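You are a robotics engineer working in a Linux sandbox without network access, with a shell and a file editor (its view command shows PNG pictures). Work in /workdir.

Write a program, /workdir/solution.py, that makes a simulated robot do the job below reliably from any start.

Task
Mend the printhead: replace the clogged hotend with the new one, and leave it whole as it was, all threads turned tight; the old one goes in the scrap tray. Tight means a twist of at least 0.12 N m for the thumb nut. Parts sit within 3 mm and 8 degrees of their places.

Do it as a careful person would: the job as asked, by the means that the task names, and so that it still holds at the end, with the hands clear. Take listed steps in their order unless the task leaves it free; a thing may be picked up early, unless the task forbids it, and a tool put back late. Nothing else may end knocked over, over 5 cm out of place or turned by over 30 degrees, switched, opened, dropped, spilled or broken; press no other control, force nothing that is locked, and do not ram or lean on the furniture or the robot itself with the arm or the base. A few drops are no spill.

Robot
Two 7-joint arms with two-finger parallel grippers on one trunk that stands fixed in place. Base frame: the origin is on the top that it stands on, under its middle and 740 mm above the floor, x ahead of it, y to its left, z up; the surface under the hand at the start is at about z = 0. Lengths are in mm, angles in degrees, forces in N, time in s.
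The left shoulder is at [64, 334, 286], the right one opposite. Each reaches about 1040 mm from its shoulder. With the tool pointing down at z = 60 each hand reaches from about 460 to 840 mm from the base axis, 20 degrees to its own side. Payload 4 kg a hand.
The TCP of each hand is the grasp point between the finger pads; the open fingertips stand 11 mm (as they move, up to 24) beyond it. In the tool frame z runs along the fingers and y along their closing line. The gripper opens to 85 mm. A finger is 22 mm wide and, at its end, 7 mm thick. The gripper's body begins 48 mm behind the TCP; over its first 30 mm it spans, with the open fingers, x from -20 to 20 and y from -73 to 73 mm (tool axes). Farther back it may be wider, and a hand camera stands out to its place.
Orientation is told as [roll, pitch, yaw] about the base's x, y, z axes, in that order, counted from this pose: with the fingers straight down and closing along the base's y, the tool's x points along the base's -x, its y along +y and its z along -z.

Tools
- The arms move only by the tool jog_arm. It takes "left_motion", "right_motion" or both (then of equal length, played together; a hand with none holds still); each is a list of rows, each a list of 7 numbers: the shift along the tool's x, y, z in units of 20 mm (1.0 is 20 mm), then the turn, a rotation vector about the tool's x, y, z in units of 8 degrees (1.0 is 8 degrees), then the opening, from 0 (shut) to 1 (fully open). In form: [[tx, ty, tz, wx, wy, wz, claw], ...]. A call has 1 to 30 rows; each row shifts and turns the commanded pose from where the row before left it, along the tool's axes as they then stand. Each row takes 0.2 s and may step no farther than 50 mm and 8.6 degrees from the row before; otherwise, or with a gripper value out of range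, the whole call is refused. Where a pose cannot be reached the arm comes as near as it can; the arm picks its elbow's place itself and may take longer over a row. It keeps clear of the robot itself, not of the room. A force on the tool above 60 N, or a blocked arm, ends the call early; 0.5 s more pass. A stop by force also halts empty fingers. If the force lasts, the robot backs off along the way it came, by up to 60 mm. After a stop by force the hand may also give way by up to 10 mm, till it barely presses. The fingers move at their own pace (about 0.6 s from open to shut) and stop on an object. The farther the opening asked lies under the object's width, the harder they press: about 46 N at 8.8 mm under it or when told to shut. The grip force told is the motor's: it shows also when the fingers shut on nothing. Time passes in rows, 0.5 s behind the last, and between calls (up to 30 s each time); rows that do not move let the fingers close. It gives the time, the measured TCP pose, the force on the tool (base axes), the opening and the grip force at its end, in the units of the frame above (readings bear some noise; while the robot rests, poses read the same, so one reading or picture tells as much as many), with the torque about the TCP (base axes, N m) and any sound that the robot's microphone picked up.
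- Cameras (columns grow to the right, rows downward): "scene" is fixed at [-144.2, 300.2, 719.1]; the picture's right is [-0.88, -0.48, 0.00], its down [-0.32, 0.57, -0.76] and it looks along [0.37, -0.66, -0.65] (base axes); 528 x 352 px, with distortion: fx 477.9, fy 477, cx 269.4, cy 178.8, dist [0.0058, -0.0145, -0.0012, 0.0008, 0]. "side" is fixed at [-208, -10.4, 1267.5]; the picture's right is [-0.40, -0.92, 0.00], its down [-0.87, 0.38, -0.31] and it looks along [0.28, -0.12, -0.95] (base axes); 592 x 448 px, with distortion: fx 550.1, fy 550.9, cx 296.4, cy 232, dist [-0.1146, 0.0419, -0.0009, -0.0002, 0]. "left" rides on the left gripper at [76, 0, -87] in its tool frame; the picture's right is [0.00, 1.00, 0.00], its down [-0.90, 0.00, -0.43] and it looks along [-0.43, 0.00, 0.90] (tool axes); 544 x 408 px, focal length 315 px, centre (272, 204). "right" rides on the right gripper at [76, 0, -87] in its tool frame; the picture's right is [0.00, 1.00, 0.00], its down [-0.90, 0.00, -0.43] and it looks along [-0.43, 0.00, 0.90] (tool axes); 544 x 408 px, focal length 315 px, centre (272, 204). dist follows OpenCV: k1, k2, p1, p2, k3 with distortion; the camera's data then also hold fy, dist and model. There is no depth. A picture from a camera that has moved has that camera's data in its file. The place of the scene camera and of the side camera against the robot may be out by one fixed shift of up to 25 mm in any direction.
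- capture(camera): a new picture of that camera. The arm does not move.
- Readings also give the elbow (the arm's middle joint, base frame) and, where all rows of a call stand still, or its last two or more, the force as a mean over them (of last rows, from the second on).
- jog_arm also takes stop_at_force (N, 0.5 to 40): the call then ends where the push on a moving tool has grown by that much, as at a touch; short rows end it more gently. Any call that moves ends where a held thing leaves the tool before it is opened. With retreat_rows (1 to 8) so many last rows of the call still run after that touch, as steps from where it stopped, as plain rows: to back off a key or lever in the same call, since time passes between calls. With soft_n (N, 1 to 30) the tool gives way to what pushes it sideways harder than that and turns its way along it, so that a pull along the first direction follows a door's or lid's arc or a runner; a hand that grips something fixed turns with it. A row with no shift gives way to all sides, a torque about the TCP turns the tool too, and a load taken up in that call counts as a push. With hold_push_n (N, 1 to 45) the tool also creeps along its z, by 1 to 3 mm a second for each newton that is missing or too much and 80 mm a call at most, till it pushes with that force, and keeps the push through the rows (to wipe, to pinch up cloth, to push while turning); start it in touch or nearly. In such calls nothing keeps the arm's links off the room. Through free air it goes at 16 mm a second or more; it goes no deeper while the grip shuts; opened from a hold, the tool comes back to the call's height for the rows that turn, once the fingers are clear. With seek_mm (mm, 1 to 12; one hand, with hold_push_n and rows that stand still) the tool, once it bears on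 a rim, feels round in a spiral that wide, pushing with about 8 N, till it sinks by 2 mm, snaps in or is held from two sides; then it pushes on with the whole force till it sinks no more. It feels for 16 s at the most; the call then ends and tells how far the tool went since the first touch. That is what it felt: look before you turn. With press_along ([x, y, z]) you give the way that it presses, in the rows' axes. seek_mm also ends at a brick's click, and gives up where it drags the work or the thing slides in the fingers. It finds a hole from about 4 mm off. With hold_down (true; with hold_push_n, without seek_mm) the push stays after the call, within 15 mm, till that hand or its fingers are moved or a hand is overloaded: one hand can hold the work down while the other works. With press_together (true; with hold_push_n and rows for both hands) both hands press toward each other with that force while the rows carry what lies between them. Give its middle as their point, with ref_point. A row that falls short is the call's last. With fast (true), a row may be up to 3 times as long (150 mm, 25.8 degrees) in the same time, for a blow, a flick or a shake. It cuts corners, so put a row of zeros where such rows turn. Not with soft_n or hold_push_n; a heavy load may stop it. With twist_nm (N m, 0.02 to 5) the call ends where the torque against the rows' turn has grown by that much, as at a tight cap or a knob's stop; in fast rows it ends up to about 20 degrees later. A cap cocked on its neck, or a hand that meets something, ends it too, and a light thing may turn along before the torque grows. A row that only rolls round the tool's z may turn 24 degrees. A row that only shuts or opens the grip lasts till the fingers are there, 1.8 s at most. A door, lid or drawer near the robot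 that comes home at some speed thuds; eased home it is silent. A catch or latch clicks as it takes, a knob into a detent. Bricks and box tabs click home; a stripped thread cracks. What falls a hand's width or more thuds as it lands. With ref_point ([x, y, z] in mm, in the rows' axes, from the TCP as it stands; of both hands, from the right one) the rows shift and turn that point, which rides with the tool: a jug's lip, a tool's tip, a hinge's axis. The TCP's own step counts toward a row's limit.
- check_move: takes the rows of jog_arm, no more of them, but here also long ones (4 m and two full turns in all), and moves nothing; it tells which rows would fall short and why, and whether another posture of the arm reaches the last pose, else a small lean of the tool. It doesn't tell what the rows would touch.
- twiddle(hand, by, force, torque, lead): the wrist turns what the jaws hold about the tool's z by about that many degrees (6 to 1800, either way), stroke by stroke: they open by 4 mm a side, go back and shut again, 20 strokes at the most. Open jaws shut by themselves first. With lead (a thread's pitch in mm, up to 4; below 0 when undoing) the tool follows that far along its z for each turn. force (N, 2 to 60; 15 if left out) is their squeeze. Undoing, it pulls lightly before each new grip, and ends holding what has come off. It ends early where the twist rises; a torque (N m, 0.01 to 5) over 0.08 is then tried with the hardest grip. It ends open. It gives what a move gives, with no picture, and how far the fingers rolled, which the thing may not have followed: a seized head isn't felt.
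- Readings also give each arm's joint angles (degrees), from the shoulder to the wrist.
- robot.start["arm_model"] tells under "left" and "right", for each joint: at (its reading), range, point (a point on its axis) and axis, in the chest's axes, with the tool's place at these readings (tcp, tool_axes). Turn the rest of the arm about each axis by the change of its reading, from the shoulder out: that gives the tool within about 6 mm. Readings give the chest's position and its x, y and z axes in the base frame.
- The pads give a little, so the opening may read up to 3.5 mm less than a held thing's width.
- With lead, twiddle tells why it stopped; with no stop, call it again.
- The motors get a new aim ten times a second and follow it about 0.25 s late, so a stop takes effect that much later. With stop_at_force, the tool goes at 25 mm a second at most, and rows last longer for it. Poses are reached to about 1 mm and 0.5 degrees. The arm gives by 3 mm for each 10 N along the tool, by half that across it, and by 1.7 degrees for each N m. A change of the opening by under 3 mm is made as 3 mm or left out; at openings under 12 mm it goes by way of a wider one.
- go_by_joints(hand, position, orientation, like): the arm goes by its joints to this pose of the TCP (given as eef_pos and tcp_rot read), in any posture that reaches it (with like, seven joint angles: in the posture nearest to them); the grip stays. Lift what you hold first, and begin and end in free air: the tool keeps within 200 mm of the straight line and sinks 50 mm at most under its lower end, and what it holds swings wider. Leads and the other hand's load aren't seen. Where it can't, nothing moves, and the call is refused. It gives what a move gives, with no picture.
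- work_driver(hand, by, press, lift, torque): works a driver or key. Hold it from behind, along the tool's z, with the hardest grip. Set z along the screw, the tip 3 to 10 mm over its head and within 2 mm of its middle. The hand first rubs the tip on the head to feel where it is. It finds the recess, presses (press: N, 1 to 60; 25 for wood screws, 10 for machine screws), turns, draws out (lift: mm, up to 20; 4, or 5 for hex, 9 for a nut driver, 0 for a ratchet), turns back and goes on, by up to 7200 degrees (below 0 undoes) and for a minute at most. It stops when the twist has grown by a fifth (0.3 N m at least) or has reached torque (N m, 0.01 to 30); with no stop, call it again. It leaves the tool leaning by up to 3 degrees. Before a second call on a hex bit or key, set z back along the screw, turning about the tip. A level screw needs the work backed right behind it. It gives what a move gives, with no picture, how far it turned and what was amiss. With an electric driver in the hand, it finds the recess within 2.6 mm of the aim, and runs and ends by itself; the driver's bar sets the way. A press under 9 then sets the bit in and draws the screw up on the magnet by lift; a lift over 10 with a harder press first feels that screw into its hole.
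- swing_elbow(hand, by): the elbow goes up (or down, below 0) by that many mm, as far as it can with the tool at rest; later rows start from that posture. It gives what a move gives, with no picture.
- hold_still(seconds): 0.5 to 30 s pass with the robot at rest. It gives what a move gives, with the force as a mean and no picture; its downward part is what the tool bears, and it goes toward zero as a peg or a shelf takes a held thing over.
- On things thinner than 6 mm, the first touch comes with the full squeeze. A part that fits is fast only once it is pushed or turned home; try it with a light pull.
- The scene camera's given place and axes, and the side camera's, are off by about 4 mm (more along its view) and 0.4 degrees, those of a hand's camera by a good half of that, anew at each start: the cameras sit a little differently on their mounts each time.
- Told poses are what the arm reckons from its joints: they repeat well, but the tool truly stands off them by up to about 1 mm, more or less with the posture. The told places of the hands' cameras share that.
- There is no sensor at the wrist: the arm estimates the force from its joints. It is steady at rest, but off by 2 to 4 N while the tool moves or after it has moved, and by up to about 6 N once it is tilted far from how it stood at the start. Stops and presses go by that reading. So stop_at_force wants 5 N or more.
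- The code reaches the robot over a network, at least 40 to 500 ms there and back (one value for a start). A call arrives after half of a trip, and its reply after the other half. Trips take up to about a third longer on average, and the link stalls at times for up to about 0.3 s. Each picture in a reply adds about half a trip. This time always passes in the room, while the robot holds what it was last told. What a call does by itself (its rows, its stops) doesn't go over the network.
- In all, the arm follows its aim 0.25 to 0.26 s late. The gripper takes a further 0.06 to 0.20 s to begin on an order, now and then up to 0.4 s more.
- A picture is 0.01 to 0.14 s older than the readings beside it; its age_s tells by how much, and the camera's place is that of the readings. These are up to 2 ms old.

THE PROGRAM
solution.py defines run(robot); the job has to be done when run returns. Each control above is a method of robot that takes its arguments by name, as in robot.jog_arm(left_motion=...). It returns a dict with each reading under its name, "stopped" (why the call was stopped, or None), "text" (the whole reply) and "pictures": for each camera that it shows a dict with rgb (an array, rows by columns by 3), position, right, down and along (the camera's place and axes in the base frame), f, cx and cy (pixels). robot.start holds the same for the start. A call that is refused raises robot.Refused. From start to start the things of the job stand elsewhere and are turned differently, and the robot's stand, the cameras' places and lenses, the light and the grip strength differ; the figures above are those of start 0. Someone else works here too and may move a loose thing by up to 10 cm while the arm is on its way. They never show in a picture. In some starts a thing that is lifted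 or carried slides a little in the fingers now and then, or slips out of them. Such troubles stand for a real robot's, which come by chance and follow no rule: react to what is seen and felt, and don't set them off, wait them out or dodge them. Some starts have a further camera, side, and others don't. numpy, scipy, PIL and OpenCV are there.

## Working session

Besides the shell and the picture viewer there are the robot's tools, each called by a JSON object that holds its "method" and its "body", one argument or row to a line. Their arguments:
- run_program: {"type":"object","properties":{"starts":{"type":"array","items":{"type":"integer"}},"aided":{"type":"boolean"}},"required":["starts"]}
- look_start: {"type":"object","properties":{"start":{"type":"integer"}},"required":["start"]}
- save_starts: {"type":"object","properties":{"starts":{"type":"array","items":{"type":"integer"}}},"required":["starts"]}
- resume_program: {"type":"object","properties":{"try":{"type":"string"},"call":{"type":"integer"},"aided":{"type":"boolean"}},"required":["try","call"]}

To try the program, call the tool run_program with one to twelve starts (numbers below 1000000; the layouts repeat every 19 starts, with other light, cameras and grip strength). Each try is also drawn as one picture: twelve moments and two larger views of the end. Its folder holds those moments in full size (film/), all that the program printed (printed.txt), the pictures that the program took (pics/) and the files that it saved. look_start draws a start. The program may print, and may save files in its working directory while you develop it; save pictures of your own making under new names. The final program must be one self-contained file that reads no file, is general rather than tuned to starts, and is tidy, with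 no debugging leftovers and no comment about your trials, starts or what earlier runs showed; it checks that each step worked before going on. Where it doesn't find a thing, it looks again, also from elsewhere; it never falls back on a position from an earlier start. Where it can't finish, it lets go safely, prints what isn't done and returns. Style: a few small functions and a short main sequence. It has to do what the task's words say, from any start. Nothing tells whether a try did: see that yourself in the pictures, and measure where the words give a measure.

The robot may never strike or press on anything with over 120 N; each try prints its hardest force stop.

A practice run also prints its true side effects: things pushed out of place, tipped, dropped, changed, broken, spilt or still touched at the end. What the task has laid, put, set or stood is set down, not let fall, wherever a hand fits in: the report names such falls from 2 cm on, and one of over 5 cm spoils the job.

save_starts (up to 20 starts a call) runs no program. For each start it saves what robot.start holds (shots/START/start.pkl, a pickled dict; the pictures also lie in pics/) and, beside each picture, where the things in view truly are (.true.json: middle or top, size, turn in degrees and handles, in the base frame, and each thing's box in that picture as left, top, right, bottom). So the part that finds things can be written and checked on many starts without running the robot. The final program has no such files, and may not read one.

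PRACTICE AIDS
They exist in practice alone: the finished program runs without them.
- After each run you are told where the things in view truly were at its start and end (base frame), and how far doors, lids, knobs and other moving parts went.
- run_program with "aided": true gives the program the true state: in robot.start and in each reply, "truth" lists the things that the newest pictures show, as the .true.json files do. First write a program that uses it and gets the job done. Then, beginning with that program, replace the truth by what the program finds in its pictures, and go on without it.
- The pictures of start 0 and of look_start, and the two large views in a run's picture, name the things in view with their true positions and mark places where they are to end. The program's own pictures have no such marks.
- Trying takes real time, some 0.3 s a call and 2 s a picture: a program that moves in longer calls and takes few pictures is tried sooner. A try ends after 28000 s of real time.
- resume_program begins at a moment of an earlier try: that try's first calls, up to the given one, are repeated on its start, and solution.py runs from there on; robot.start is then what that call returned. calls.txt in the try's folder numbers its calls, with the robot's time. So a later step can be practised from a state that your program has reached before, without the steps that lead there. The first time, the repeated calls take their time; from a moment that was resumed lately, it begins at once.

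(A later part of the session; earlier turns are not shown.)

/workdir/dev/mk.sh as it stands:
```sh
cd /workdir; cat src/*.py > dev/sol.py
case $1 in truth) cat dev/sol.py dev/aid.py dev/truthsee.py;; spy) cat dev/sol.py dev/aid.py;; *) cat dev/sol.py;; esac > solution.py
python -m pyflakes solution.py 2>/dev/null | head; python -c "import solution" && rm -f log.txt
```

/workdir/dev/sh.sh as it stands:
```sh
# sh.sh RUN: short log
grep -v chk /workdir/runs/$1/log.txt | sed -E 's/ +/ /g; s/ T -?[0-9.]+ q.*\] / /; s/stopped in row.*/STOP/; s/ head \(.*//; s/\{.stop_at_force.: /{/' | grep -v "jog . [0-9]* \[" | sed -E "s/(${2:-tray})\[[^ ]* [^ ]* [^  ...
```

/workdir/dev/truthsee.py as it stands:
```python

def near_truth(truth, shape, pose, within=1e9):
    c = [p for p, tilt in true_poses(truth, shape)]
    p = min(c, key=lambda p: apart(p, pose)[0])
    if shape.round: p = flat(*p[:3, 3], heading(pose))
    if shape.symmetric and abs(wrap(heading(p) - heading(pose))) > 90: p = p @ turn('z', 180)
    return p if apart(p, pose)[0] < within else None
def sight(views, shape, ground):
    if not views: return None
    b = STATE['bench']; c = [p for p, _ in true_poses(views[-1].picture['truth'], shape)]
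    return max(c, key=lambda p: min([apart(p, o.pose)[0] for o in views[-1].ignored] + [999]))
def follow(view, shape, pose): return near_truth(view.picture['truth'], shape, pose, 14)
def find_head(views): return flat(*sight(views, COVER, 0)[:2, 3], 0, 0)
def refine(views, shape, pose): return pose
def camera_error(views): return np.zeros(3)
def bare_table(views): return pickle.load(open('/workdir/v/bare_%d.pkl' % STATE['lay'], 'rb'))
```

{"method": "run_program", "body": {
  "starts": [200,201,202,203,204,205,206,207,208,209,210,211],
  "aided": false
}}

```text
start 200: the program ran to its end; ended at 1196 s after 680 calls; force stops 0; side effects: none; picture: runs/032_start200/film.png
truly, at the start (base frame, mm): new hotend middle [69.0, -165.0, 7.0], turned -95.0 degrees; hotend clamp middle [170.0, -100.0, 52.0], turned -90.0 degrees; fan cover middle [170.0, -100.0, 61.0], turned -90.0 degrees; thumb nut middle [170.0, -66.0, 72.0], turned -90.0 degrees; thumb nut middle [170.0, -134.0, 72.0], turned -90.0 degrees; clogged hotend middle [158.0, -100.0, 43.0], turned -90.0 degrees; scrap top [243.0, -268.0, 4.0], turned -121.0 degrees; leaflet middle [488.0, -154.0, 133.0], turned -95.0 degrees; parts rest middle [267.0, 52.0, 6.0], turned -63.0 degrees; tape measure middle [520.0, 200.0, 33.0], turned 82.0 degrees
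truly, at the end (base frame, mm): new hotend middle [159.0, -99.0, 43.0], turned -90.0 degrees; hotend clamp middle [170.0, -99.0, 53.0], turned -90.0 degrees; fan cover middle [170.0, -101.0, 61.0], turned -89.0 degrees; thumb nut middle [170.0, -66.0, 73.0], turned 159.0 degrees; thumb nut middle [170.0, -134.0, 72.0], turned -13.0 degrees; clogged hotend middle [242.0, -267.0, 11.0], turned -31.0 degrees; scrap top [243.0, -268.0, 4.0], turned -121.0 degrees; parts rest middle [267.0, 52.0, 6.0], turned -63.0 degrees; black plug middle [170.0, 411.0, 6.0], turned -90.0 degrees
trying again: the left thumb nut is not in the fingers

start 201: the program ran to its end; ended at 934 s after 654 calls; force stops 0; side effects: none; picture: runs/032_start201/film.png
truly, at the start (base frame, mm): new hotend middle [21.0, -169.0, 7.0], turned -67.0 degrees; fan cover middle [120.0, -50.0, 61.0], turned -90.0 degrees; thumb nut middle [120.0, -16.0, 72.0], turned -90.0 degrees; thumb nut middle [120.0, -84.0, 72.0], turned -90.0 degrees; scrap top [212.0, -247.0, 4.0], turned -92.0 degrees; leaflet middle [414.0, -75.0, 133.0], turned -79.0 degrees; tape measure middle [470.0, 250.0, 33.0], turned 82.0 degrees
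truly, at the end (base frame, mm): new hotend middle [109.0, -50.0, 43.0], turned -90.0 degrees; hotend clamp middle [121.0, -51.0, 53.0], turned -90.0 degrees; fan cover middle [120.0, -50.0, 61.0], turned -90.0 degrees; thumb nut middle [120.0, -16.0, 73.0], turned -18.0 degrees; thumb nut middle [120.0, -84.0, 72.0], turned -11.0 degrees; clogged hotend middle [212.0, -249.0, 11.0], turned 88.0 degrees; scrap top [212.0, -248.0, 4.0], turned -92.0 degrees; tape measure middle [470.0, 250.0, 33.0], turned 82.0 degrees

start 202: the program ran to its end; ended at 1585 s after 1059 calls; force stops 0; side effects: none; picture: runs/032_start202/film.png
truly, at the start (base frame, mm): new hotend middle [141.0, -564.0, 7.0], turned 17.0 degrees; fan cover middle [170.0, -300.0, 61.0], turned -90.0 degrees; thumb nut middle [170.0, -266.0, 72.0], turned -90.0 degrees; thumb nut middle [170.0, -334.0, 72.0], turned -90.0 degrees; clogged hotend middle [158.0, -300.0, 43.0], turned -90.0 degrees; scrap top [266.0, -465.0, 4.0], turned -47.0 degrees; tape measure middle [520.0, 0.0, 33.0], turned 82.0 degrees; leaflet middle [485.0, -326.0, 133.0], turned -88.0 degrees; parts rest middle [183.0, -183.0, 6.0], turned -80.0 degrees; scrap tray middle [266.0, -465.0, 11.0], turned -47.0 degrees
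truly, at the end (base frame, mm): new hotend middle [159.0, -300.0, 43.0], turned -90.0 degrees; hotend clamp middle [170.0, -301.0, 52.0], turned -90.0 degrees; fan cover middle [170.0, -301.0, 61.0], turned -90.0 degrees; thumb nut middle [170.0, -266.0, 73.0], turned 52.0 degrees; thumb nut middle [170.0, -334.0, 72.0], turned -124.0 degrees; clogged hotend middle [265.0, -467.0, 11.0], turned -1.0 degrees; scrap top [266.0, -465.0, 4.0], turned -47.0 degrees; black lead middle [49.0, 235.0, 3.0]
trying again: the new hotend is not in the fingers

start 203: the program ran to its end; ended at 1104 s after 683 calls; force stops 0; side effects: none; picture: runs/032_start203/film.png
truly, at the start (base frame, mm): new hotend middle [163.0, -208.0, 7.0], turned 162.0 degrees; fan cover middle [170.0, -100.0, 61.0], turned -90.0 degrees; thumb nut middle [170.0, -66.0, 72.0], turned -90.0 degrees; thumb nut middle [170.0, -134.0, 72.0], turned -90.0 degrees; clogged hotend middle [158.0, -100.0, 43.0], turned -90.0 degrees; scrap top [286.0, -298.0, 4.0], turned -98.0 degrees; leaflet middle [485.0, -207.0, 133.0], turned -97.0 degrees; scrap tray middle [286.0, -298.0, 11.0], turned -98.0 degrees; tape measure middle [520.0, 200.0, 33.0], turned 82.0 degrees
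truly, at the end (base frame, mm): new hotend middle [159.0, -100.0, 43.0], turned -90.0 degrees; fan cover middle [170.0, -101.0, 61.0], turned -90.0 degrees; thumb nut middle [170.0, -66.0, 72.0], turned 66.0 degrees; thumb nut middle [170.0, -134.0, 72.0], turned 5.0 degrees; clogged hotend middle [287.0, -298.0, 11.0], turned 126.0 degrees; scrap top [286.0, -298.0, 4.0], turned -98.0 degrees; parts rest middle [251.0, 139.0, 6.0], turned -122.0 degrees; black plug middle [170.0, 411.0, 6.0], turned -90.0 degrees

start 204: the program ran to its end; ended at 1766 s after 1077 calls; force stops 0; side effects: none; picture: runs/032_start204/film.png
truly, at the start (base frame, mm): new hotend middle [31.0, -541.0, 7.0], turned -134.0 degrees; hotend clamp middle [170.0, -300.0, 52.0], turned -90.0 degrees; fan cover middle [170.0, -300.0, 61.0], turned -90.0 degrees; thumb nut middle [170.0, -266.0, 72.0], turned -90.0 degrees; thumb nut middle [170.0, -334.0, 72.0], turned -90.0 degrees; clogged hotend middle [158.0, -300.0, 43.0], turned -90.0 degrees; scrap top [298.0, -440.0, 4.0], turned 113.0 degrees; leaflet middle [482.0, -350.0, 133.0], turned -89.0 degrees; scrap tray middle [298.0, -440.0, 11.0], turned 113.0 degrees; tape measure middle [520.0, 0.0, 33.0], turned 82.0 degrees; parts rest middle [259.0, -156.0, 6.0], turned -76.0 degrees
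truly, at the end (base frame, mm): new hotend middle [158.0, -299.0, 43.0], turned -90.0 degrees; hotend clamp middle [171.0, -301.0, 52.0], turned -90.0 degrees; fan cover middle [170.0, -301.0, 61.0], turned -90.0 degrees; thumb nut middle [170.0, -266.0, 73.0], turned 47.0 degrees; thumb nut middle [170.0, -334.0, 72.0], turned -123.0 degrees; clogged hotend middle [289.0, -421.0, 11.0], turned -22.0 degrees; scrap top [298.0, -440.0, 4.0], turned 113.0 degrees

start 205: the program ran to its end; ended at 998 s after 688 calls; force stops 0; side effects: none; picture: runs/032_start205/film.png
truly, at the start (base frame, mm): new hotend middle [-2.0, -231.0, 7.0], turned 163.0 degrees; fan cover middle [120.0, -50.0, 61.0], turned -90.0 degrees; thumb nut middle [120.0, -16.0, 72.0], turned -90.0 degrees; thumb nut middle [120.0, -84.0, 72.0], turned -90.0 degrees; clogged hotend middle [108.0, -50.0, 43.0], turned -90.0 degrees; scrap top [176.0, -289.0, 4.0], turned -79.0 degrees; leaflet middle [373.0, -25.0, 133.0], turned -98.0 degrees; tape measure middle [470.0, 250.0, 33.0], turned 82.0 degrees
truly, at the end (base frame, mm): new hotend middle [109.0, -49.0, 43.0], turned -90.0 degrees; fan cover middle [121.0, -50.0, 61.0], turned -90.0 degrees; thumb nut middle [120.0, -16.0, 73.0], turned -21.0 degrees; thumb nut middle [120.0, -84.0, 72.0], turned -10.0 degrees; clogged hotend middle [175.0, -289.0, 11.0], turned -80.0 degrees; scrap top [176.0, -289.0, 4.0], turned -79.0 degrees; parts rest middle [122.0, 154.0, 6.0], turned -54.0 degrees; leaflet middle [373.0, -25.0, 133.0], turned -98.0 degrees; tape measure middle [470.0, 250.0, 33.0], turned 82.0 degrees

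start 206: the program ran to its end; ended at 1182 s after 694 calls; force stops 0; side effects: none; picture: runs/032_start206/film.png
truly, at the start (base frame, mm): new hotend middle [0.0, -209.0, 7.0], turned 65.0 degrees; hotend clamp middle [170.0, -100.0, 52.0], turned -90.0 degrees; fan cover middle [170.0, -100.0, 61.0], turned -90.0 degrees; thumb nut middle [170.0, -66.0, 72.0], turned -90.0 degrees; thumb nut middle [170.0, -134.0, 72.0], turned -90.0 degrees; clogged hotend middle [158.0, -100.0, 43.0], turned -90.0 degrees; scrap top [181.0, -256.0, 4.0], turned -81.0 degrees; leaflet middle [467.0, -143.0, 133.0], turned -105.0 degrees; tape measure middle [520.0, 200.0, 33.0], turned 82.0 degrees
truly, at the end (base frame, mm): new hotend middle [159.0, -99.0, 43.0], turned -90.0 degrees; hotend clamp middle [171.0, -100.0, 53.0], turned -90.0 degrees; fan cover middle [171.0, -100.0, 61.0], turned -90.0 degrees; thumb nut middle [170.0, -66.0, 73.0], turned 142.0 degrees; thumb nut middle [170.0, -134.0, 72.0], turned -10.0 degrees; clogged hotend middle [180.0, -255.0, 11.0], turned -36.0 degrees; scrap top [181.0, -256.0, 4.0], turned -81.0 degrees; black plug middle [170.0, 411.0, 6.0], turned -90.0 degrees; parts rest middle [186.0, 32.0, 6.0], turned -110.0 degrees
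trying again: the hotend clamp is not in the fingers

start 207: the program ran to its end; ended at 1481 s after 1056 calls; force stops 0; side effects: none; picture: runs/032_start207/film.png
truly, at the start (base frame, mm): new hotend middle [3.0, -434.0, 7.0], turned 171.0 degrees; fan cover middle [170.0, -300.0, 61.0], turned -90.0 degrees; thumb nut middle [170.0, -266.0, 72.0], turned -90.0 degrees; thumb nut middle [170.0, -334.0, 72.0], turned -90.0 degrees; clogged hotend middle [158.0, -300.0, 43.0], turned -90.0 degrees; scrap top [216.0, -538.0, 4.0], turned -105.0 degrees; leaflet middle [436.0, -354.0, 133.0], turned -90.0 degrees; tape measure middle [520.0, 0.0, 33.0], turned 82.0 degrees; scrap tray middle [216.0, -538.0, 11.0], turned -105.0 degrees
truly, at the end (base frame, mm): new hotend middle [159.0, -300.0, 43.0], turned -90.0 degrees; hotend clamp middle [171.0, -300.0, 52.0], turned -90.0 degrees; fan cover middle [170.0, -300.0, 61.0], turned -90.0 degrees; thumb nut middle [170.0, -266.0, 73.0], turned 79.0 degrees; thumb nut middle [170.0, -334.0, 72.0], turned -98.0 degrees; clogged hotend middle [215.0, -540.0, 11.0], turned -106.0 degrees; scrap top [216.0, -538.0, 4.0], turned -105.0 degrees; black plug middle [170.0, 211.0, 6.0], turned -90.0 degrees; black plug middle [170.0, 259.0, 6.0], turned -90.0 degrees; scrap tray middle [216.0, -538.0, 11.0], turned -105.0 degrees; black lead middle [49.0, 235.0, 3.0]
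trying again: the fingers met something beside the right thumb nut
trying again: the new hotend is not in the fingers

start 208: the program ran to its end; ended at 923 s after 677 calls; force stops 0; side effects: none; picture: runs/032_start208/film.png
truly, at the start (base frame, mm): new hotend middle [155.0, -289.0, 7.0], turned -166.0 degrees; hotend clamp middle [170.0, -100.0, 52.0], turned -90.0 degrees; fan cover middle [170.0, -100.0, 61.0], turned -90.0 degrees; thumb nut middle [170.0, -66.0, 72.0], turned -90.0 degrees; thumb nut middle [170.0, -134.0, 72.0], turned -90.0 degrees; clogged hotend middle [158.0, -100.0, 43.0], turned -90.0 degrees; scrap top [260.0, -281.0, 4.0], turned -73.0 degrees; leaflet middle [481.0, -163.0, 133.0], turned -92.0 degrees; tape measure middle [520.0, 200.0, 33.0], turned 82.0 degrees; scrap tray middle [260.0, -281.0, 11.0], turned -73.0 degrees; parts rest middle [259.0, 80.0, 6.0], turned -125.0 degrees
truly, at the end (base frame, mm): new hotend middle [159.0, -100.0, 43.0], turned -90.0 degrees; hotend clamp middle [170.0, -100.0, 53.0], turned -91.0 degrees; fan cover middle [170.0, -99.0, 61.0], turned -89.0 degrees; thumb nut middle [170.0, -66.0, 73.0], turned 145.0 degrees; thumb nut middle [170.0, -134.0, 72.0], turned -23.0 degrees; clogged hotend middle [256.0, -283.0, 11.0], turned 152.0 degrees; scrap top [260.0, -281.0, 4.0], turned -73.0 degrees; parts rest middle [259.0, 80.0, 6.0], turned -125.0 degrees; black plug middle [170.0, 411.0, 6.0], turned -90.0 degrees

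start 209: the program ran to its end; ended at 1076 s after 636 calls; force stops 0; side effects: none; picture: runs/032_start209/film.png
truly, at the start (base frame, mm): new hotend middle [70.0, -163.0, 7.0], turned -57.0 degrees; fan cover middle [170.0, -100.0, 61.0], turned -90.0 degrees; thumb nut middle [170.0, -66.0, 72.0], turned -90.0 degrees; thumb nut middle [170.0, -134.0, 72.0], turned -90.0 degrees; clogged hotend middle [158.0, -100.0, 43.0], turned -90.0 degrees; scrap top [190.0, -301.0, 4.0], turned -68.0 degrees; leaflet middle [416.0, -192.0, 133.0], turned -98.0 degrees; tape measure middle [520.0, 200.0, 33.0], turned 82.0 degrees; scrap tray middle [190.0, -301.0, 11.0], turned -68.0 degrees
truly, at the end (base frame, mm): new hotend middle [157.0, -100.0, 43.0], turned -90.0 degrees; hotend clamp middle [170.0, -101.0, 52.0], turned -90.0 degrees; fan cover middle [170.0, -100.0, 61.0], turned -90.0 degrees; thumb nut middle [170.0, -66.0, 72.0], turned 165.0 degrees; thumb nut middle [170.0, -134.0, 72.0], turned 76.0 degrees; clogged hotend middle [190.0, -303.0, 11.0], turned -112.0 degrees; scrap top [190.0, -302.0, 4.0], turned -68.0 degrees; parts rest middle [169.0, 47.0, 6.0], turned -108.0 degrees
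trying again: the new hotend is not in the fingers

start 210: the program ran to its end; ended at 1003 s after 690 calls; force stops 0; side effects: none; picture: runs/032_start210/film.png
truly, at the start (base frame, mm): new hotend middle [80.0, -166.0, 7.0], turned -160.0 degrees; fan cover middle [120.0, -50.0, 61.0], turned -90.0 degrees; thumb nut middle [120.0, -16.0, 72.0], turned -90.0 degrees; thumb nut middle [120.0, -84.0, 72.0], turned -90.0 degrees; clogged hotend middle [108.0, -50.0, 43.0], turned -90.0 degrees; scrap top [186.0, -219.0, 4.0], turned -96.0 degrees; leaflet middle [364.0, -152.0, 133.0], turned -93.0 degrees; scrap tray middle [186.0, -219.0, 11.0], turned -96.0 degrees; tape measure middle [470.0, 250.0, 33.0], turned 82.0 degrees
truly, at the end (base frame, mm): new hotend middle [109.0, -49.0, 43.0], turned -90.0 degrees; fan cover middle [120.0, -51.0, 61.0], turned -90.0 degrees; thumb nut middle [120.0, -16.0, 73.0], turned 38.0 degrees; thumb nut middle [120.0, -84.0, 72.0], turned -32.0 degrees; clogged hotend middle [183.0, -220.0, 11.0], turned 84.0 degrees; scrap top [186.0, -219.0, 4.0], turned -96.0 degrees; tape measure middle [470.0, 250.0, 33.0], turned 82.0 degrees

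start 211: the program ran to its end; ended at 1345 s after 743 calls; force stops 0; side effects: none; picture: runs/032_start211/film.png
truly, at the start (base frame, mm): new hotend middle [133.0, -262.0, 7.0], turned -17.0 degrees; fan cover middle [170.0, -100.0, 61.0], turned -90.0 degrees; thumb nut middle [170.0, -66.0, 72.0], turned -90.0 degrees; thumb nut middle [170.0, -134.0, 72.0], turned -90.0 degrees; clogged hotend middle [158.0, -100.0, 43.0], turned -90.0 degrees; scrap top [243.0, -329.0, 4.0], turned -98.0 degrees; leaflet middle [453.0, -106.0, 133.0], turned -98.0 degrees; tape measure middle [520.0, 200.0, 33.0], turned 82.0 degrees; scrap tray middle [243.0, -329.0, 11.0], turned -98.0 degrees
truly, at the end (base frame, mm): new hotend middle [158.0, -100.0, 43.0], turned -90.0 degrees; fan cover middle [171.0, -101.0, 61.0], turned -90.0 degrees; thumb nut middle [170.0, -66.0, 73.0], turned 149.0 degrees; thumb nut middle [170.0, -134.0, 72.0], turned -16.0 degrees; clogged hotend middle [242.0, -330.0, 11.0], turned 127.0 degrees; scrap top [243.0, -329.0, 4.0], turned -98.0 degrees; parts rest middle [210.0, 116.0, 6.0], turned -125.0 degrees
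trying again: the left arm was stopped (stopped in row 4 (left hand): the held thing left the tool; the commanded pose is now the measured one)
trying again: the fingers met something beside the hotend clamp
trying again: the hotend clamp is not in the fingers
```

View /workdir/runs/032_start211/film.png

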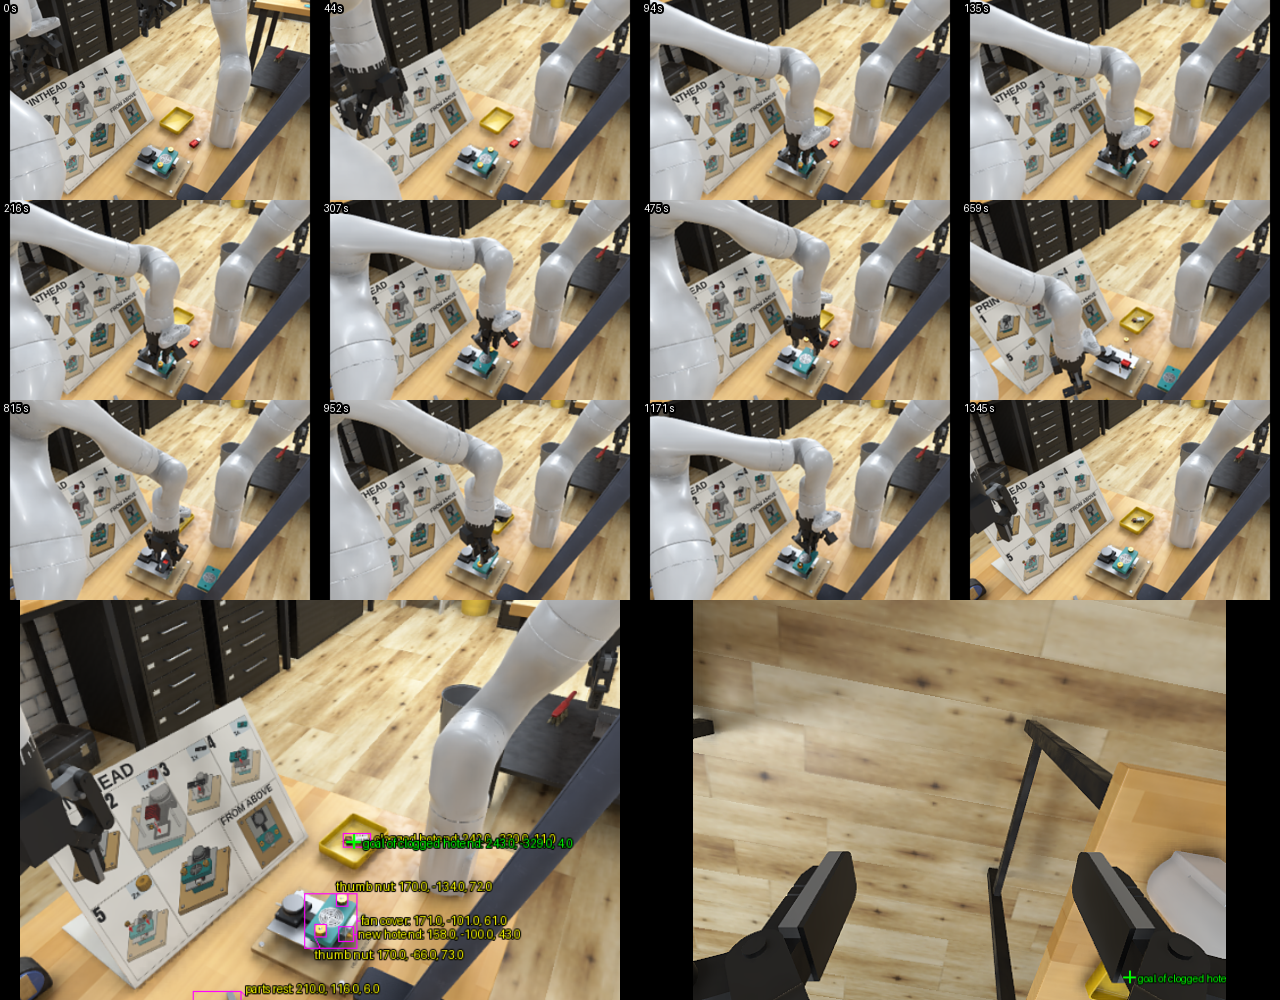

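```bash
cd /workdir/runs; ls 032_start211 032_start211/film; ls 032_start211/pics | wc -l; tail -22 032_start211/calls.txt | cut -c1-260
```

```text
032_start211:
calls.txt
film
film.png
pics
printed.txt
solution.py

032_start211/film:
00_0s.png
01_44s.png
02_94s.png
03_135s.png
04_216s.png
05_307s.png
06_475s.png
07_659s.png
08_815s.png
09_952s.png
10_1171s.png
11_1345s.png
92
722 1312.4 s check_move
723 1312.8 s check_move
724 1313.3 s check_move
725 1313.8 s check_move
726 1317.1 s jog_arm
727 1318.3 s jog_arm
728 1319.5 s jog_arm
729 1319.9 s capture
730 1322.0 s jog_arm
731 1324.3 s jog_arm
732 1325.5 s jog_arm
733 1328.7 s jog_arm
734 1330.2 s jog_arm
735 1331.4 s jog_arm
736 1332.6 s jog_arm
737 1334.1 s jog_arm
738 1335.5 s jog_arm
739 1336.6 s jog_arm
740 1337.2 s check_move
741 1337.8 s check_move
742 1343.2 s jog_arm
743 1344.7 s jog_arm
```

```bash
cd /workdir; cp solution.py /tmp/final_032.py; sh dev/mk.sh spy
```

```text
(no output)
```

{"method": "run_program", "body": {
  "starts": [212,213,214,215,216,217,218,219,220,221,222,223],
  "aided": false
}}

```text
start 212: the program ran to its end; ended at 1075 s after 733 calls; force stops 0; side effects: none; picture: runs/033_start212/film.png
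truly, at the start (base frame, mm): new hotend middle [39.0, -120.0, 7.0], turned 112.0 degrees; hotend clamp middle [170.0, -100.0, 52.0], turned -90.0 degrees; fan cover middle [170.0, -100.0, 61.0], turned -90.0 degrees; thumb nut middle [170.0, -66.0, 72.0], turned -90.0 degrees; thumb nut middle [170.0, -134.0, 72.0], turned -90.0 degrees; clogged hotend middle [158.0, -100.0, 43.0], turned -90.0 degrees; scrap top [178.0, -251.0, 4.0], turned -174.0 degrees; leaflet middle [397.0, -92.0, 133.0], turned -92.0 degrees; tape measure middle [520.0, 200.0, 33.0], turned 82.0 degrees
truly, at the end (base frame, mm): new hotend middle [159.0, -100.0, 43.0], turned -90.0 degrees; hotend clamp middle [171.0, -100.0, 53.0], turned -90.0 degrees; fan cover middle [171.0, -100.0, 61.0], turned -90.0 degrees; thumb nut middle [170.0, -66.0, 73.0], turned 154.0 degrees; thumb nut middle [170.0, -134.0, 72.0], turned -30.0 degrees; clogged hotend middle [178.0, -251.0, 11.0], turned -85.0 degrees; scrap top [178.0, -252.0, 4.0], turned -174.0 degrees; parts rest middle [160.0, 29.0, 6.0], turned -74.0 degrees

start 213: the program ran to its end; ended at 1573 s after 1099 calls; force stops 0; side effects: none; picture: runs/033_start213/film.png
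truly, at the start (base frame, mm): new hotend middle [241.0, -589.0, 7.0], turned -69.0 degrees; hotend clamp middle [170.0, -300.0, 52.0], turned -90.0 degrees; fan cover middle [170.0, -300.0, 61.0], turned -90.0 degrees; thumb nut middle [170.0, -266.0, 72.0], turned -90.0 degrees; thumb nut middle [170.0, -334.0, 72.0], turned -90.0 degrees; clogged hotend middle [158.0, -300.0, 43.0], turned -90.0 degrees; scrap top [298.0, -430.0, 4.0], turned 4.0 degrees; leaflet middle [503.0, -329.0, 133.0], turned -89.0 degrees; scrap tray middle [298.0, -430.0, 11.0], turned 4.0 degrees; tape measure middle [520.0, 0.0, 33.0], turned 82.0 degrees
truly, at the end (base frame, mm): new hotend middle [158.0, -300.0, 43.0], turned -90.0 degrees; hotend clamp middle [170.0, -301.0, 52.0], turned -89.0 degrees; fan cover middle [170.0, -301.0, 61.0], turned -90.0 degrees; thumb nut middle [170.0, -266.0, 73.0], turned 33.0 degrees; thumb nut middle [170.0, -334.0, 72.0], turned -97.0 degrees; clogged hotend middle [297.0, -430.0, 11.0], turned 49.0 degrees; scrap top [298.0, -430.0, 4.0], turned 4.0 degrees
trying again: the new hotend is not in the fingers

start 214: the program ran to its end; ended at 925 s after 660 calls; force stops 0; side effects: none; picture: runs/033_start214/film.png
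truly, at the start (base frame, mm): new hotend middle [56.0, -130.0, 7.0], turned -94.0 degrees; hotend clamp middle [170.0, -100.0, 52.0], turned -90.0 degrees; fan cover middle [170.0, -100.0, 61.0], turned -90.0 degrees; thumb nut middle [170.0, -66.0, 72.0], turned -90.0 degrees; thumb nut middle [170.0, -134.0, 72.0], turned -90.0 degrees; clogged hotend middle [158.0, -100.0, 43.0], turned -90.0 degrees; scrap top [195.0, -277.0, 4.0], turned -109.0 degrees; leaflet middle [446.0, -200.0, 133.0], turned -97.0 degrees; tape measure middle [520.0, 200.0, 33.0], turned 82.0 degrees
truly, at the end (base frame, mm): new hotend middle [159.0, -100.0, 43.0], turned -90.0 degrees; hotend clamp middle [170.0, -100.0, 53.0], turned -90.0 degrees; fan cover middle [171.0, -100.0, 61.0], turned -90.0 degrees; thumb nut middle [170.0, -66.0, 73.0], turned 138.0 degrees; thumb nut middle [170.0, -134.0, 72.0], turned -17.0 degrees; clogged hotend middle [194.0, -277.0, 11.0], turned -19.0 degrees; scrap top [195.0, -277.0, 4.0], turned -109.0 degrees; parts rest middle [249.0, 103.0, 6.0], turned -101.0 degrees

start 215: the program ran to its end; ended at 1305 s after 743 calls; force stops 0; side effects: none; picture: runs/033_start215/film.png
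truly, at the start (base frame, mm): new hotend middle [105.0, -215.0, 7.0], turned -136.0 degrees; hotend clamp middle [170.0, -100.0, 52.0], turned -90.0 degrees; fan cover middle [170.0, -100.0, 61.0], turned -90.0 degrees; thumb nut middle [170.0, -66.0, 72.0], turned -90.0 degrees; thumb nut middle [170.0, -134.0, 72.0], turned -90.0 degrees; clogged hotend middle [158.0, -100.0, 43.0], turned -90.0 degrees; scrap top [219.0, -249.0, 4.0], turned -115.0 degrees; leaflet middle [450.0, -194.0, 133.0], turned -85.0 degrees; scrap tray middle [219.0, -249.0, 11.0], turned -115.0 degrees; tape measure middle [520.0, 200.0, 33.0], turned 82.0 degrees
truly, at the end (base frame, mm): new hotend middle [158.0, -100.0, 43.0], turned -90.0 degrees; hotend clamp middle [171.0, -100.0, 53.0], turned -90.0 degrees; fan cover middle [171.0, -100.0, 61.0], turned -90.0 degrees; thumb nut middle [170.0, -66.0, 73.0], turned 148.0 degrees; thumb nut middle [170.0, -134.0, 72.0], turned -26.0 degrees; clogged hotend middle [219.0, -248.0, 11.0], turned 66.0 degrees; scrap top [219.0, -249.0, 4.0], turned -115.0 degrees; parts rest middle [263.0, 103.0, 6.0], turned -107.0 degrees; black plug middle [170.0, 411.0, 6.0], turned -90.0 degrees
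trying again: the clogged hotend is not in the fingers

start 216: the program ran to its end; ended at 1708 s after 1085 calls; force stops 0; side effects: none; picture: runs/033_start216/film.png
truly, at the start (base frame, mm): new hotend middle [66.0, -590.0, 7.0], turned 110.0 degrees; fan cover middle [170.0, -300.0, 61.0], turned -90.0 degrees; thumb nut middle [170.0, -266.0, 72.0], turned -90.0 degrees; thumb nut middle [170.0, -334.0, 72.0], turned -90.0 degrees; clogged hotend middle [158.0, -300.0, 43.0], turned -90.0 degrees; scrap top [220.0, -494.0, 4.0], turned 82.0 degrees; leaflet middle [465.0, -355.0, 133.0], turned -75.0 degrees; tape measure middle [520.0, 0.0, 33.0], turned 82.0 degrees; scrap tray middle [220.0, -494.0, 11.0], turned 82.0 degrees
truly, at the end (base frame, mm): new hotend middle [159.0, -299.0, 43.0], turned -90.0 degrees; hotend clamp middle [170.0, -301.0, 52.0], turned -90.0 degrees; fan cover middle [171.0, -300.0, 61.0], turned -90.0 degrees; thumb nut middle [170.0, -266.0, 72.0], turned 67.0 degrees; thumb nut middle [170.0, -334.0, 72.0], turned -87.0 degrees; clogged hotend middle [222.0, -477.0, 11.0], turned -8.0 degrees; scrap top [220.0, -494.0, 4.0], turned 82.0 degrees; black plug middle [170.0, 211.0, 6.0], turned -90.0 degrees; black plug middle [170.0, 259.0, 6.0], turned -90.0 degrees; scrap tray middle [220.0, -494.0, 11.0], turned 82.0 degrees; black lead middle [49.0, 235.0, 3.0]
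trying again: the new hotend does not go down into its place
trying again: the new hotend is not in the fingers

start 217: the program ran to its end; ended at 1159 s after 656 calls; force stops 0; side effects: none; picture: runs/033_start217/film.png
truly, at the start (base frame, mm): new hotend middle [105.0, -229.0, 7.0], turned 66.0 degrees; fan cover middle [170.0, -100.0, 61.0], turned -90.0 degrees; thumb nut middle [170.0, -66.0, 72.0], turned -90.0 degrees; thumb nut middle [170.0, -134.0, 72.0], turned -90.0 degrees; clogged hotend middle [158.0, -100.0, 43.0], turned -90.0 degrees; scrap top [224.0, -346.0, 4.0], turned -111.0 degrees; leaflet middle [418.0, -86.0, 133.0], turned -89.0 degrees; tape measure middle [520.0, 200.0, 33.0], turned 82.0 degrees; scrap tray middle [224.0, -346.0, 11.0], turned -111.0 degrees
truly, at the end (base frame, mm): new hotend middle [158.0, -101.0, 43.0], turned -90.0 degrees; hotend clamp middle [170.0, -100.0, 53.0], turned -90.0 degrees; fan cover middle [170.0, -99.0, 61.0], turned -90.0 degrees; thumb nut middle [170.0, -66.0, 73.0], turned 139.0 degrees; thumb nut middle [170.0, -134.0, 72.0], turned -8.0 degrees; clogged hotend middle [224.0, -345.0, 11.0], turned 114.0 degrees; scrap top [224.0, -346.0, 4.0], turned -111.0 degrees; parts rest middle [156.0, 65.0, 6.0], turned -79.0 degrees; black plug middle [170.0, 411.0, 6.0], turned -90.0 degrees

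start 218: the program ran to its end; ended at 1117 s after 657 calls; force stops 0; side effects: none; picture: runs/033_start218/film.png
truly, at the start (base frame, mm): new hotend middle [14.0, -178.0, 7.0], turned 10.0 degrees; fan cover middle [170.0, -50.0, 61.0], turned -90.0 degrees; thumb nut middle [170.0, -16.0, 72.0], turned -90.0 degrees; thumb nut middle [170.0, -84.0, 72.0], turned -90.0 degrees; clogged hotend middle [158.0, -50.0, 43.0], turned -90.0 degrees; scrap top [189.0, -259.0, 4.0], turned -63.0 degrees; leaflet middle [499.0, -33.0, 133.0], turned -96.0 degrees; tape measure middle [520.0, 250.0, 33.0], turned 82.0 degrees; scrap tray middle [189.0, -259.0, 11.0], turned -63.0 degrees; parts rest middle [223.0, 56.0, 6.0], turned -91.0 degrees
truly, at the end (base frame, mm): new hotend middle [158.0, -50.0, 43.0], turned -91.0 degrees; fan cover middle [170.0, -51.0, 61.0], turned -91.0 degrees; thumb nut middle [170.0, -16.0, 72.0], turned 171.0 degrees; thumb nut middle [170.0, -84.0, 72.0], turned 77.0 degrees; clogged hotend middle [189.0, -258.0, 11.0], turned 72.0 degrees; scrap top [189.0, -259.0, 4.0], turned -63.0 degrees; parts rest middle [223.0, 56.0, 6.0], turned -91.0 degrees
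trying again: the hotend clamp is not in the fingers

start 219: the program ran to its end; ended at 1005 s after 733 calls; force stops 0; side effects: none; picture: runs/033_start219/film.png
truly, at the start (base frame, mm): new hotend middle [69.0, -165.0, 7.0], turned -95.0 degrees; fan cover middle [170.0, -100.0, 61.0], turned -90.0 degrees; thumb nut middle [170.0, -66.0, 72.0], turned -90.0 degrees; thumb nut middle [170.0, -134.0, 72.0], turned -90.0 degrees; clogged hotend middle [158.0, -100.0, 43.0], turned -90.0 degrees; scrap top [243.0, -268.0, 4.0], turned -121.0 degrees; leaflet middle [488.0, -154.0, 133.0], turned -95.0 degrees; parts rest middle [267.0, 52.0, 6.0], turned -63.0 degrees; scrap tray middle [243.0, -268.0, 11.0], turned -121.0 degrees
truly, at the end (base frame, mm): new hotend middle [159.0, -101.0, 43.0], turned -90.0 degrees; hotend clamp middle [171.0, -101.0, 52.0], turned -90.0 degrees; fan cover middle [171.0, -99.0, 61.0], turned -90.0 degrees; thumb nut middle [170.0, -66.0, 73.0], turned 114.0 degrees; thumb nut middle [170.0, -134.0, 72.0], turned -8.0 degrees; clogged hotend middle [244.0, -268.0, 11.0], turned -31.0 degrees; scrap top [243.0, -268.0, 4.0], turned -121.0 degrees; parts rest middle [267.0, 52.0, 6.0], turned -63.0 degrees; black plug middle [170.0, 411.0, 6.0], turned -90.0 degrees
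trying again: the hotend clamp is not in the fingers

start 220: the program ran to its end; ended at 1196 s after 673 calls; force stops 0; side effects: none; picture: runs/033_start220/film.png
truly, at the start (base frame, mm): new hotend middle [21.0, -169.0, 7.0], turned -67.0 degrees; fan cover middle [120.0, -50.0, 61.0], turned -90.0 degrees; thumb nut middle [120.0, -16.0, 72.0], turned -90.0 degrees; thumb nut middle [120.0, -84.0, 72.0], turned -90.0 degrees; clogged hotend middle [108.0, -50.0, 43.0], turned -90.0 degrees; scrap top [212.0, -247.0, 4.0], turned -92.0 degrees; leaflet middle [414.0, -75.0, 133.0], turned -79.0 degrees; tape measure middle [470.0, 250.0, 33.0], turned 82.0 degrees
truly, at the end (base frame, mm): new hotend middle [109.0, -50.0, 43.0], turned -90.0 degrees; hotend clamp middle [121.0, -50.0, 53.0], turned -90.0 degrees; fan cover middle [120.0, -49.0, 61.0], turned -90.0 degrees; thumb nut middle [120.0, -16.0, 73.0], turned -18.0 degrees; thumb nut middle [120.0, -84.0, 72.0], turned -7.0 degrees; clogged hotend middle [208.0, -249.0, 11.0], turned 88.0 degrees; scrap top [212.0, -248.0, 4.0], turned -92.0 degrees; tape measure middle [470.0, 250.0, 33.0], turned 82.0 degrees
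trying again: the new hotend is not in the fingers

start 221: the program ran to its end; ended at 1866 s after 1084 calls; force stops 0; side effects: none; picture: runs/033_start221/film.png
truly, at the start (base frame, mm): new hotend middle [141.0, -564.0, 7.0], turned 17.0 degrees; fan cover middle [170.0, -300.0, 61.0], turned -90.0 degrees; thumb nut middle [170.0, -266.0, 72.0], turned -90.0 degrees; thumb nut middle [170.0, -334.0, 72.0], turned -90.0 degrees; clogged hotend middle [158.0, -300.0, 43.0], turned -90.0 degrees; scrap top [266.0, -465.0, 4.0], turned -47.0 degrees; tape measure middle [520.0, 0.0, 33.0], turned 82.0 degrees; leaflet middle [485.0, -326.0, 133.0], turned -88.0 degrees; scrap tray middle [266.0, -465.0, 11.0], turned -47.0 degrees
truly, at the end (base frame, mm): new hotend middle [159.0, -300.0, 43.0], turned -90.0 degrees; hotend clamp middle [171.0, -300.0, 52.0], turned -90.0 degrees; fan cover middle [170.0, -301.0, 61.0], turned -90.0 degrees; thumb nut middle [170.0, -266.0, 73.0], turned 31.0 degrees; thumb nut middle [170.0, -334.0, 72.0], turned -102.0 degrees; clogged hotend middle [266.0, -468.0, 11.0], turned -2.0 degrees; scrap top [266.0, -466.0, 4.0], turned -47.0 degrees; black lead middle [49.0, 235.0, 3.0]

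start 222: the program ran to its end; ended at 1051 s after 749 calls; force stops 0; side effects: none; picture: runs/033_start222/film.png
truly, at the start (base frame, mm): new hotend middle [163.0, -208.0, 7.0], turned 162.0 degrees; hotend clamp middle [170.0, -100.0, 52.0], turned -90.0 degrees; fan cover middle [170.0, -100.0, 61.0], turned -90.0 degrees; thumb nut middle [170.0, -66.0, 72.0], turned -90.0 degrees; thumb nut middle [170.0, -134.0, 72.0], turned -90.0 degrees; clogged hotend middle [158.0, -100.0, 43.0], turned -90.0 degrees; scrap top [286.0, -298.0, 4.0], turned -98.0 degrees; leaflet middle [485.0, -207.0, 133.0], turned -97.0 degrees; scrap tray middle [286.0, -298.0, 11.0], turned -98.0 degrees; tape measure middle [520.0, 200.0, 33.0], turned 82.0 degrees
truly, at the end (base frame, mm): new hotend middle [159.0, -101.0, 43.0], turned -90.0 degrees; hotend clamp middle [170.0, -100.0, 53.0], turned -91.0 degrees; fan cover middle [171.0, -101.0, 61.0], turned -90.0 degrees; thumb nut middle [170.0, -66.0, 73.0], turned 147.0 degrees; thumb nut middle [170.0, -134.0, 72.0], turned -29.0 degrees; clogged hotend middle [286.0, -299.0, 11.0], turned 127.0 degrees; scrap top [286.0, -298.0, 4.0], turned -98.0 degrees; parts rest middle [251.0, 139.0, 6.0], turned -122.0 degrees

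start 223: the program ran to its end; ended at 1610 s after 1124 calls; force stops 0; side effects: none; picture: runs/033_start223/film.png
truly, at the start (base frame, mm): new hotend middle [31.0, -541.0, 7.0], turned -134.0 degrees; fan cover middle [170.0, -300.0, 61.0], turned -90.0 degrees; thumb nut middle [170.0, -266.0, 72.0], turned -90.0 degrees; thumb nut middle [170.0, -334.0, 72.0], turned -90.0 degrees; clogged hotend middle [158.0, -300.0, 43.0], turned -90.0 degrees; scrap top [298.0, -440.0, 4.0], turned 113.0 degrees; tape measure middle [520.0, 0.0, 33.0], turned 82.0 degrees; leaflet middle [482.0, -350.0, 133.0], turned -89.0 degrees; scrap tray middle [298.0, -440.0, 11.0], turned 113.0 degrees; parts rest middle [259.0, -156.0, 6.0], turned -76.0 degrees
truly, at the end (base frame, mm): new hotend middle [158.0, -300.0, 43.0], turned 89.0 degrees; hotend clamp middle [171.0, -301.0, 52.0], turned -90.0 degrees; fan cover middle [170.0, -301.0, 61.0], turned -90.0 degrees; thumb nut middle [170.0, -266.0, 73.0], turned 26.0 degrees; thumb nut middle [170.0, -334.0, 72.0], turned -94.0 degrees; clogged hotend middle [293.0, -422.0, 11.0], turned -22.0 degrees; scrap top [298.0, -441.0, 4.0], turned 113.0 degrees
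trying again: the right arm was stopped (stopped in row 4 (right hand): the held thing left the tool; the commanded pose is now the measured one)
trying again: the new hotend does not go down into its place
```

```bash
cd /workdir; for s in 212 213 214 215 216 217 218 219 220 221 222 223; do echo -n "$s twist: "; grep '< felt_twist' runs/033_start$s/log.txt | awk '{printf "%.2f ", $4}'; echo -n " sounds: "; grep -o "{'[a-z_]*\(sound\|hear\)[^}]*}" runs/033_start$s/log.txt | sort | uniq -c | tr '\n' ' '; echo; done
for s in 213 215 216 218 219 220; do echo "== $s"; grep -v chk runs/033_start$s/log.txt | grep -m1 -B9 '!!' | sed -E 's/ +/ /g; s/ T -?[0-9.]+ q.*\] / /; s/\{.stop_at_force.: /{/' | cut -c1-170; done
```

```text
212 twist: 0.00 0.00 0.00 0.26 0.10 0.19 0.24  sounds: 
213 twist: 0.17 0.19 0.00 0.13  sounds: 
214 twist: 0.02 0.23 0.23 0.30  sounds: 
215 twist: 0.00 0.00 0.26 0.00 0.18 0.26  sounds: 
216 twist: 0.17 0.28 0.35  sounds: 
217 twist: 0.00 0.28 0.26 0.19  sounds: 
218 twist: 0.24 0.22 0.24  sounds: 
219 twist: 0.00 0.24 0.00 0.00 0.25 0.28  sounds: 
220 twist: 0.05 0.26 0.27 0.24  sounds: 
221 twist: 0.24 0.19 0.00 0.00 0.28  sounds: 
222 twist: 0.00 0.00 0.00 0.12 0.00 0.00 0.19 0.14  sounds: 
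223 twist: 0.22 0.12 0.10 0.13  sounds: 
== 213
 811.6 jog l 1 [341.5, -161.3, 125.3] [0.2, -8.3, -159.9] g 28.9 0.2 F [-1.4, 0.1, 2.4] 
 812.4 jog l 1 [342.1, -160.2, 124.6] [0.2, -7.8, -159.4] g 28.9 0.1 F [-1.7, -0.7, 1.8] 
 813.2 jog l 1 [342.1, -160.1, 124.6] [0.2, -7.8, -159.4] g 28.9 0.0 F [-1.7, -0.8, 1.9] 
 813.2 pic 21 
 813.2 confirm new hotend (339.4 -163.6 0.0 y20.5 t0) moved 2.8 like 1.00 
 814.2 jog l 1 [341.5, -162.7, 124.6] [0.2, -7.8, -159.4] g 28.9 0.1 F [-1.6, 0.3, 2.5] 
 818.2 jog l 17 {8} [341.8, -162.6, 41.6] [0.1, -7.8, -159.4] g 28.9 0.1 F [0.2, -0.4, 3.1] 
 820.0 jog l 6 {7} [342.3, -162.7, 29.9] [0.2, -7.8, -159.4] g 28.9 0.1 F [-0.8, -1.1, 2.8] 
 821.2 jog l 1 [342.5, -162.9, 30.2] [-0.1, -7.8, -159.3] g 0.0 30.9 F [-1.3, -0.6, 0.8] 
 821.2 < pick !! the new hotend is not in the fingers | 
== 215
 531.5 jog l 1 [170.3, -99.5, 125.4] [-0.1, 0.3, 179.9] g 29.3 0.0 F [-1.5, 1.0, -0.5] 
 532.7 jog l 1 [170.2, -99.5, 125.3] [-0.1, 0.3, 179.9] g 29.3 0.0 F [-1.5, 1.0, -0.5] 
 532.7 pic 16 
 532.7 confirm clogged hotend (169.9 -100.1 36.0 y-0.2 t0) moved 0.3 like 0.87 
 534.7 jog l 1 [170.3, -99.5, 125.3] [-0.1, 0.3, 179.9] g 29.3 0.0 F [-1.5, 1.1, -0.6] 
 537.6 jog l 10 {8} [170.3, -99.8, 76.8] [-0.1, 0.3, 179.8] g 29.3 0.1 F [0.0, 1.5, -0.7] 
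 540.0 jog l 6 {7} [170.8, -99.8, 65.0] [-0.1, 0.3, 179.8] g 29.3 0.1 F [0.3, 1.2, -0.4] 
 541.3 jog l 1 [170.9, -100.0, 65.4] [-0.1, 0.3, 179.9] g 22.0 42.9 F [0.3, 1.3, -0.2] 
 544.5 jog l 12 {9} [170.2, -99.5, 122.8] [0.0, 0.3, 179.9] g 0.0 32.6 F [0.4, 1.7, -0.3] stopped in row 12 (left hand): the held thing left the tool; the commanded pose 
 544.5 < pick !! the clogged hotend is not in the fingers | 
== 216
 817.9 jog l 1 [170.4, -299.5, 125.6] [0.0, 0.0, 179.7] g 22.1 46.5 F [-1.1, 0.7, 0.4] 
 820.8 jog l 11 {8} [169.8, -299.3, 73.6] [-0.1, -0.1, 179.7] g 22.1 47.0 F [-1.2, -0.6, -0.8] 
 822.6 jog l 6 {7} [170.7, -299.6, 70.1] [0.0, 0.0, 179.7] g 22.1 46.5 F [-0.5, 0.8, 0.0] stopped in row 6 (left hand): the force on the tool changed by as much as was as
 841.5 jog l 3 {'hold_push_n': 8, 'seek_mm': 3} [170.8, -298.0, 70.3] [1.6, -0.6, 179.0] g 22.1 46.5 F [-3.8, -0.3, 7.4] 
 842.3 jog l 1 {8} [171.1, -298.0, 70.3] [1.6, -0.5, 178.5] g 22.1 46.8 F [-3.0, -2.4, 7.0] 
 843.9 jog l 5 {7} [171.5, -298.2, 70.5] [1.6, -0.5, 178.5] g 22.1 46.2 F [-1.1, -0.5, -0.1] stopped in row 4 (left hand): the force on the tool changed by as much as was
 855.3 jog l 3 {'hold_push_n': 8, 'seek_mm': 3} [167.2, -298.3, 67.1] [2.0, -0.5, 179.9] g 22.1 46.4 F [-0.9, -1.7, 1.2] stopped in row 3 (left hand): it sank and bears a
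 856.4 jog l 2 {8} [167.6, -299.1, 67.0] [0.2, -0.2, 179.9] g 22.1 47.1 F [-4.3, -1.1, 0.0] 
 857.9 jog l 3 {7} [167.7, -299.1, 66.9] [0.2, -0.4, 179.9] g 22.1 47.0 F [-3.7, 0.1, 0.5] stopped in row 3 (left hand): the force on the tool changed by as much as was a
 857.9 < set_down !! the new hotend does not go down into its place | 
== 218
 574.9 jog l 1 [312.9, -239.8, 124.6] [0.0, -0.2, 90.0] g 41.6 0.0 F [-1.1, 0.3, 2.0] 
 576.0 jog l 1 [312.9, -239.8, 124.6] [0.0, -0.2, 90.0] g 41.6 0.1 F [-1.1, 0.3, 2.1] 
 576.0 pic 21 
 576.0 confirm hotend clamp (312.6 -240.9 0.0 y89.9 t0) moved 0.1 like 1.00 
 577.8 jog l 1 [313.4, -240.6, 124.8] [0.0, -0.2, 90.0] g 41.6 0.0 F [0.2, 0.0, 1.2] 
 582.2 jog l 18 {8} [313.0, -240.6, 36.1] [0.0, -0.3, 89.9] g 41.6 0.0 F [0.9, -0.4, 0.6] 
 584.3 jog l 6 {7} [312.4, -239.9, 24.1] [0.0, -0.3, 90.0] g 41.6 0.1 F [2.2, 0.7, 3.0] 
 585.8 jog l 1 [312.4, -240.0, 24.2] [0.0, -0.2, 90.0] g 30.0 47.0 F [2.4, 1.1, 3.0] 
 587.2 jog l 21 {9} [312.7, -240.1, 40.9] [0.0, -0.2, 90.0] g 0.0 38.3 F [-1.4, -1.0, 0.0] stopped in row 4 (left hand): the held thing left the tool; the commanded pose 
 587.2 < pick !! the hotend clamp is not in the fingers | 
== 219
 494.1 jog l 11 [152.2, 101.9, 124.2] [-0.2, -7.9, 90.2] g 28.8 0.1 F [-1.3, 0.0, 1.6] 
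 495.1 jog l 1 [152.0, 102.0, 124.3] [-0.2, -7.9, 90.3] g 41.6 0.0 F [-1.4, 0.2, 1.5] 
 495.9 jog l 1 [152.0, 101.9, 124.3] [-0.2, -7.9, 90.3] g 41.6 0.1 F [-1.4, 0.2, 1.5] 
 495.9 pic 21 
 495.9 confirm hotend clamp (151.9 103.5 0.0 y90.4 t0) moved 0.1 like 0.84 
 497.0 jog l 1 [152.0, 102.0, 124.3] [-0.2, -7.9, 90.3] g 41.6 0.0 F [-1.3, 0.1, 1.6] 
 501.2 jog l 18 {8} [152.3, 101.2, 36.9] [-0.1, -8.0, 90.2] g 41.6 0.1 F [-1.0, 0.9, 3.0] 
 503.0 jog l 6 {7} [152.6, 100.2, 24.9] [-0.1, -8.0, 90.3] g 41.6 0.1 F [-1.3, 0.0, 3.2] 
 504.2 jog l 1 [152.2, 100.6, 25.3] [-0.1, -8.0, 90.3] g 0.0 33.9 F [-1.2, -0.1, 1.7] 
 504.2 < pick !! the hotend clamp is not in the fingers | 
== 220
 568.0 jog l 1 [31.2, -164.2, 124.2] [-0.1, -0.2, -158.2] g 28.8 0.1 F [2.4, 0.4, 2.0] 
 569.1 jog l 1 [32.0, -165.1, 125.4] [0.1, 0.4, -158.3] g 28.8 0.0 F [0.4, -0.5, 2.1] 
 570.2 jog l 1 [32.2, -165.1, 125.4] [0.1, 0.3, -158.2] g 28.8 0.1 F [1.9, -0.6, 1.5] 
 570.2 pic 19 
 570.2 confirm new hotend (31.2 -165.1 0.0 y23.2 t0) moved 0.7 like 1.00 
 572.0 jog l 1 [31.7, -164.2, 124.8] [0.0, 0.3, -157.0] g 28.8 0.0 F [1.7, 0.2, 2.1] 
 576.3 jog l 17 {8} [31.4, -164.5, 41.7] [0.0, 0.3, -157.0] g 28.8 0.1 F [0.0, 0.5, 2.6] 
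 578.4 jog l 6 {7} [32.2, -164.7, 30.0] [0.0, 0.3, -157.0] g 28.8 0.0 F [-0.2, -0.2, 3.3] 
 580.0 jog l 1 [32.1, -164.8, 30.0] [0.0, 0.3, -157.0] g 0.0 34.0 F [-0.1, -0.2, 3.3] 
 580.0 < pick !! the new hotend is not in the fingers | 
```

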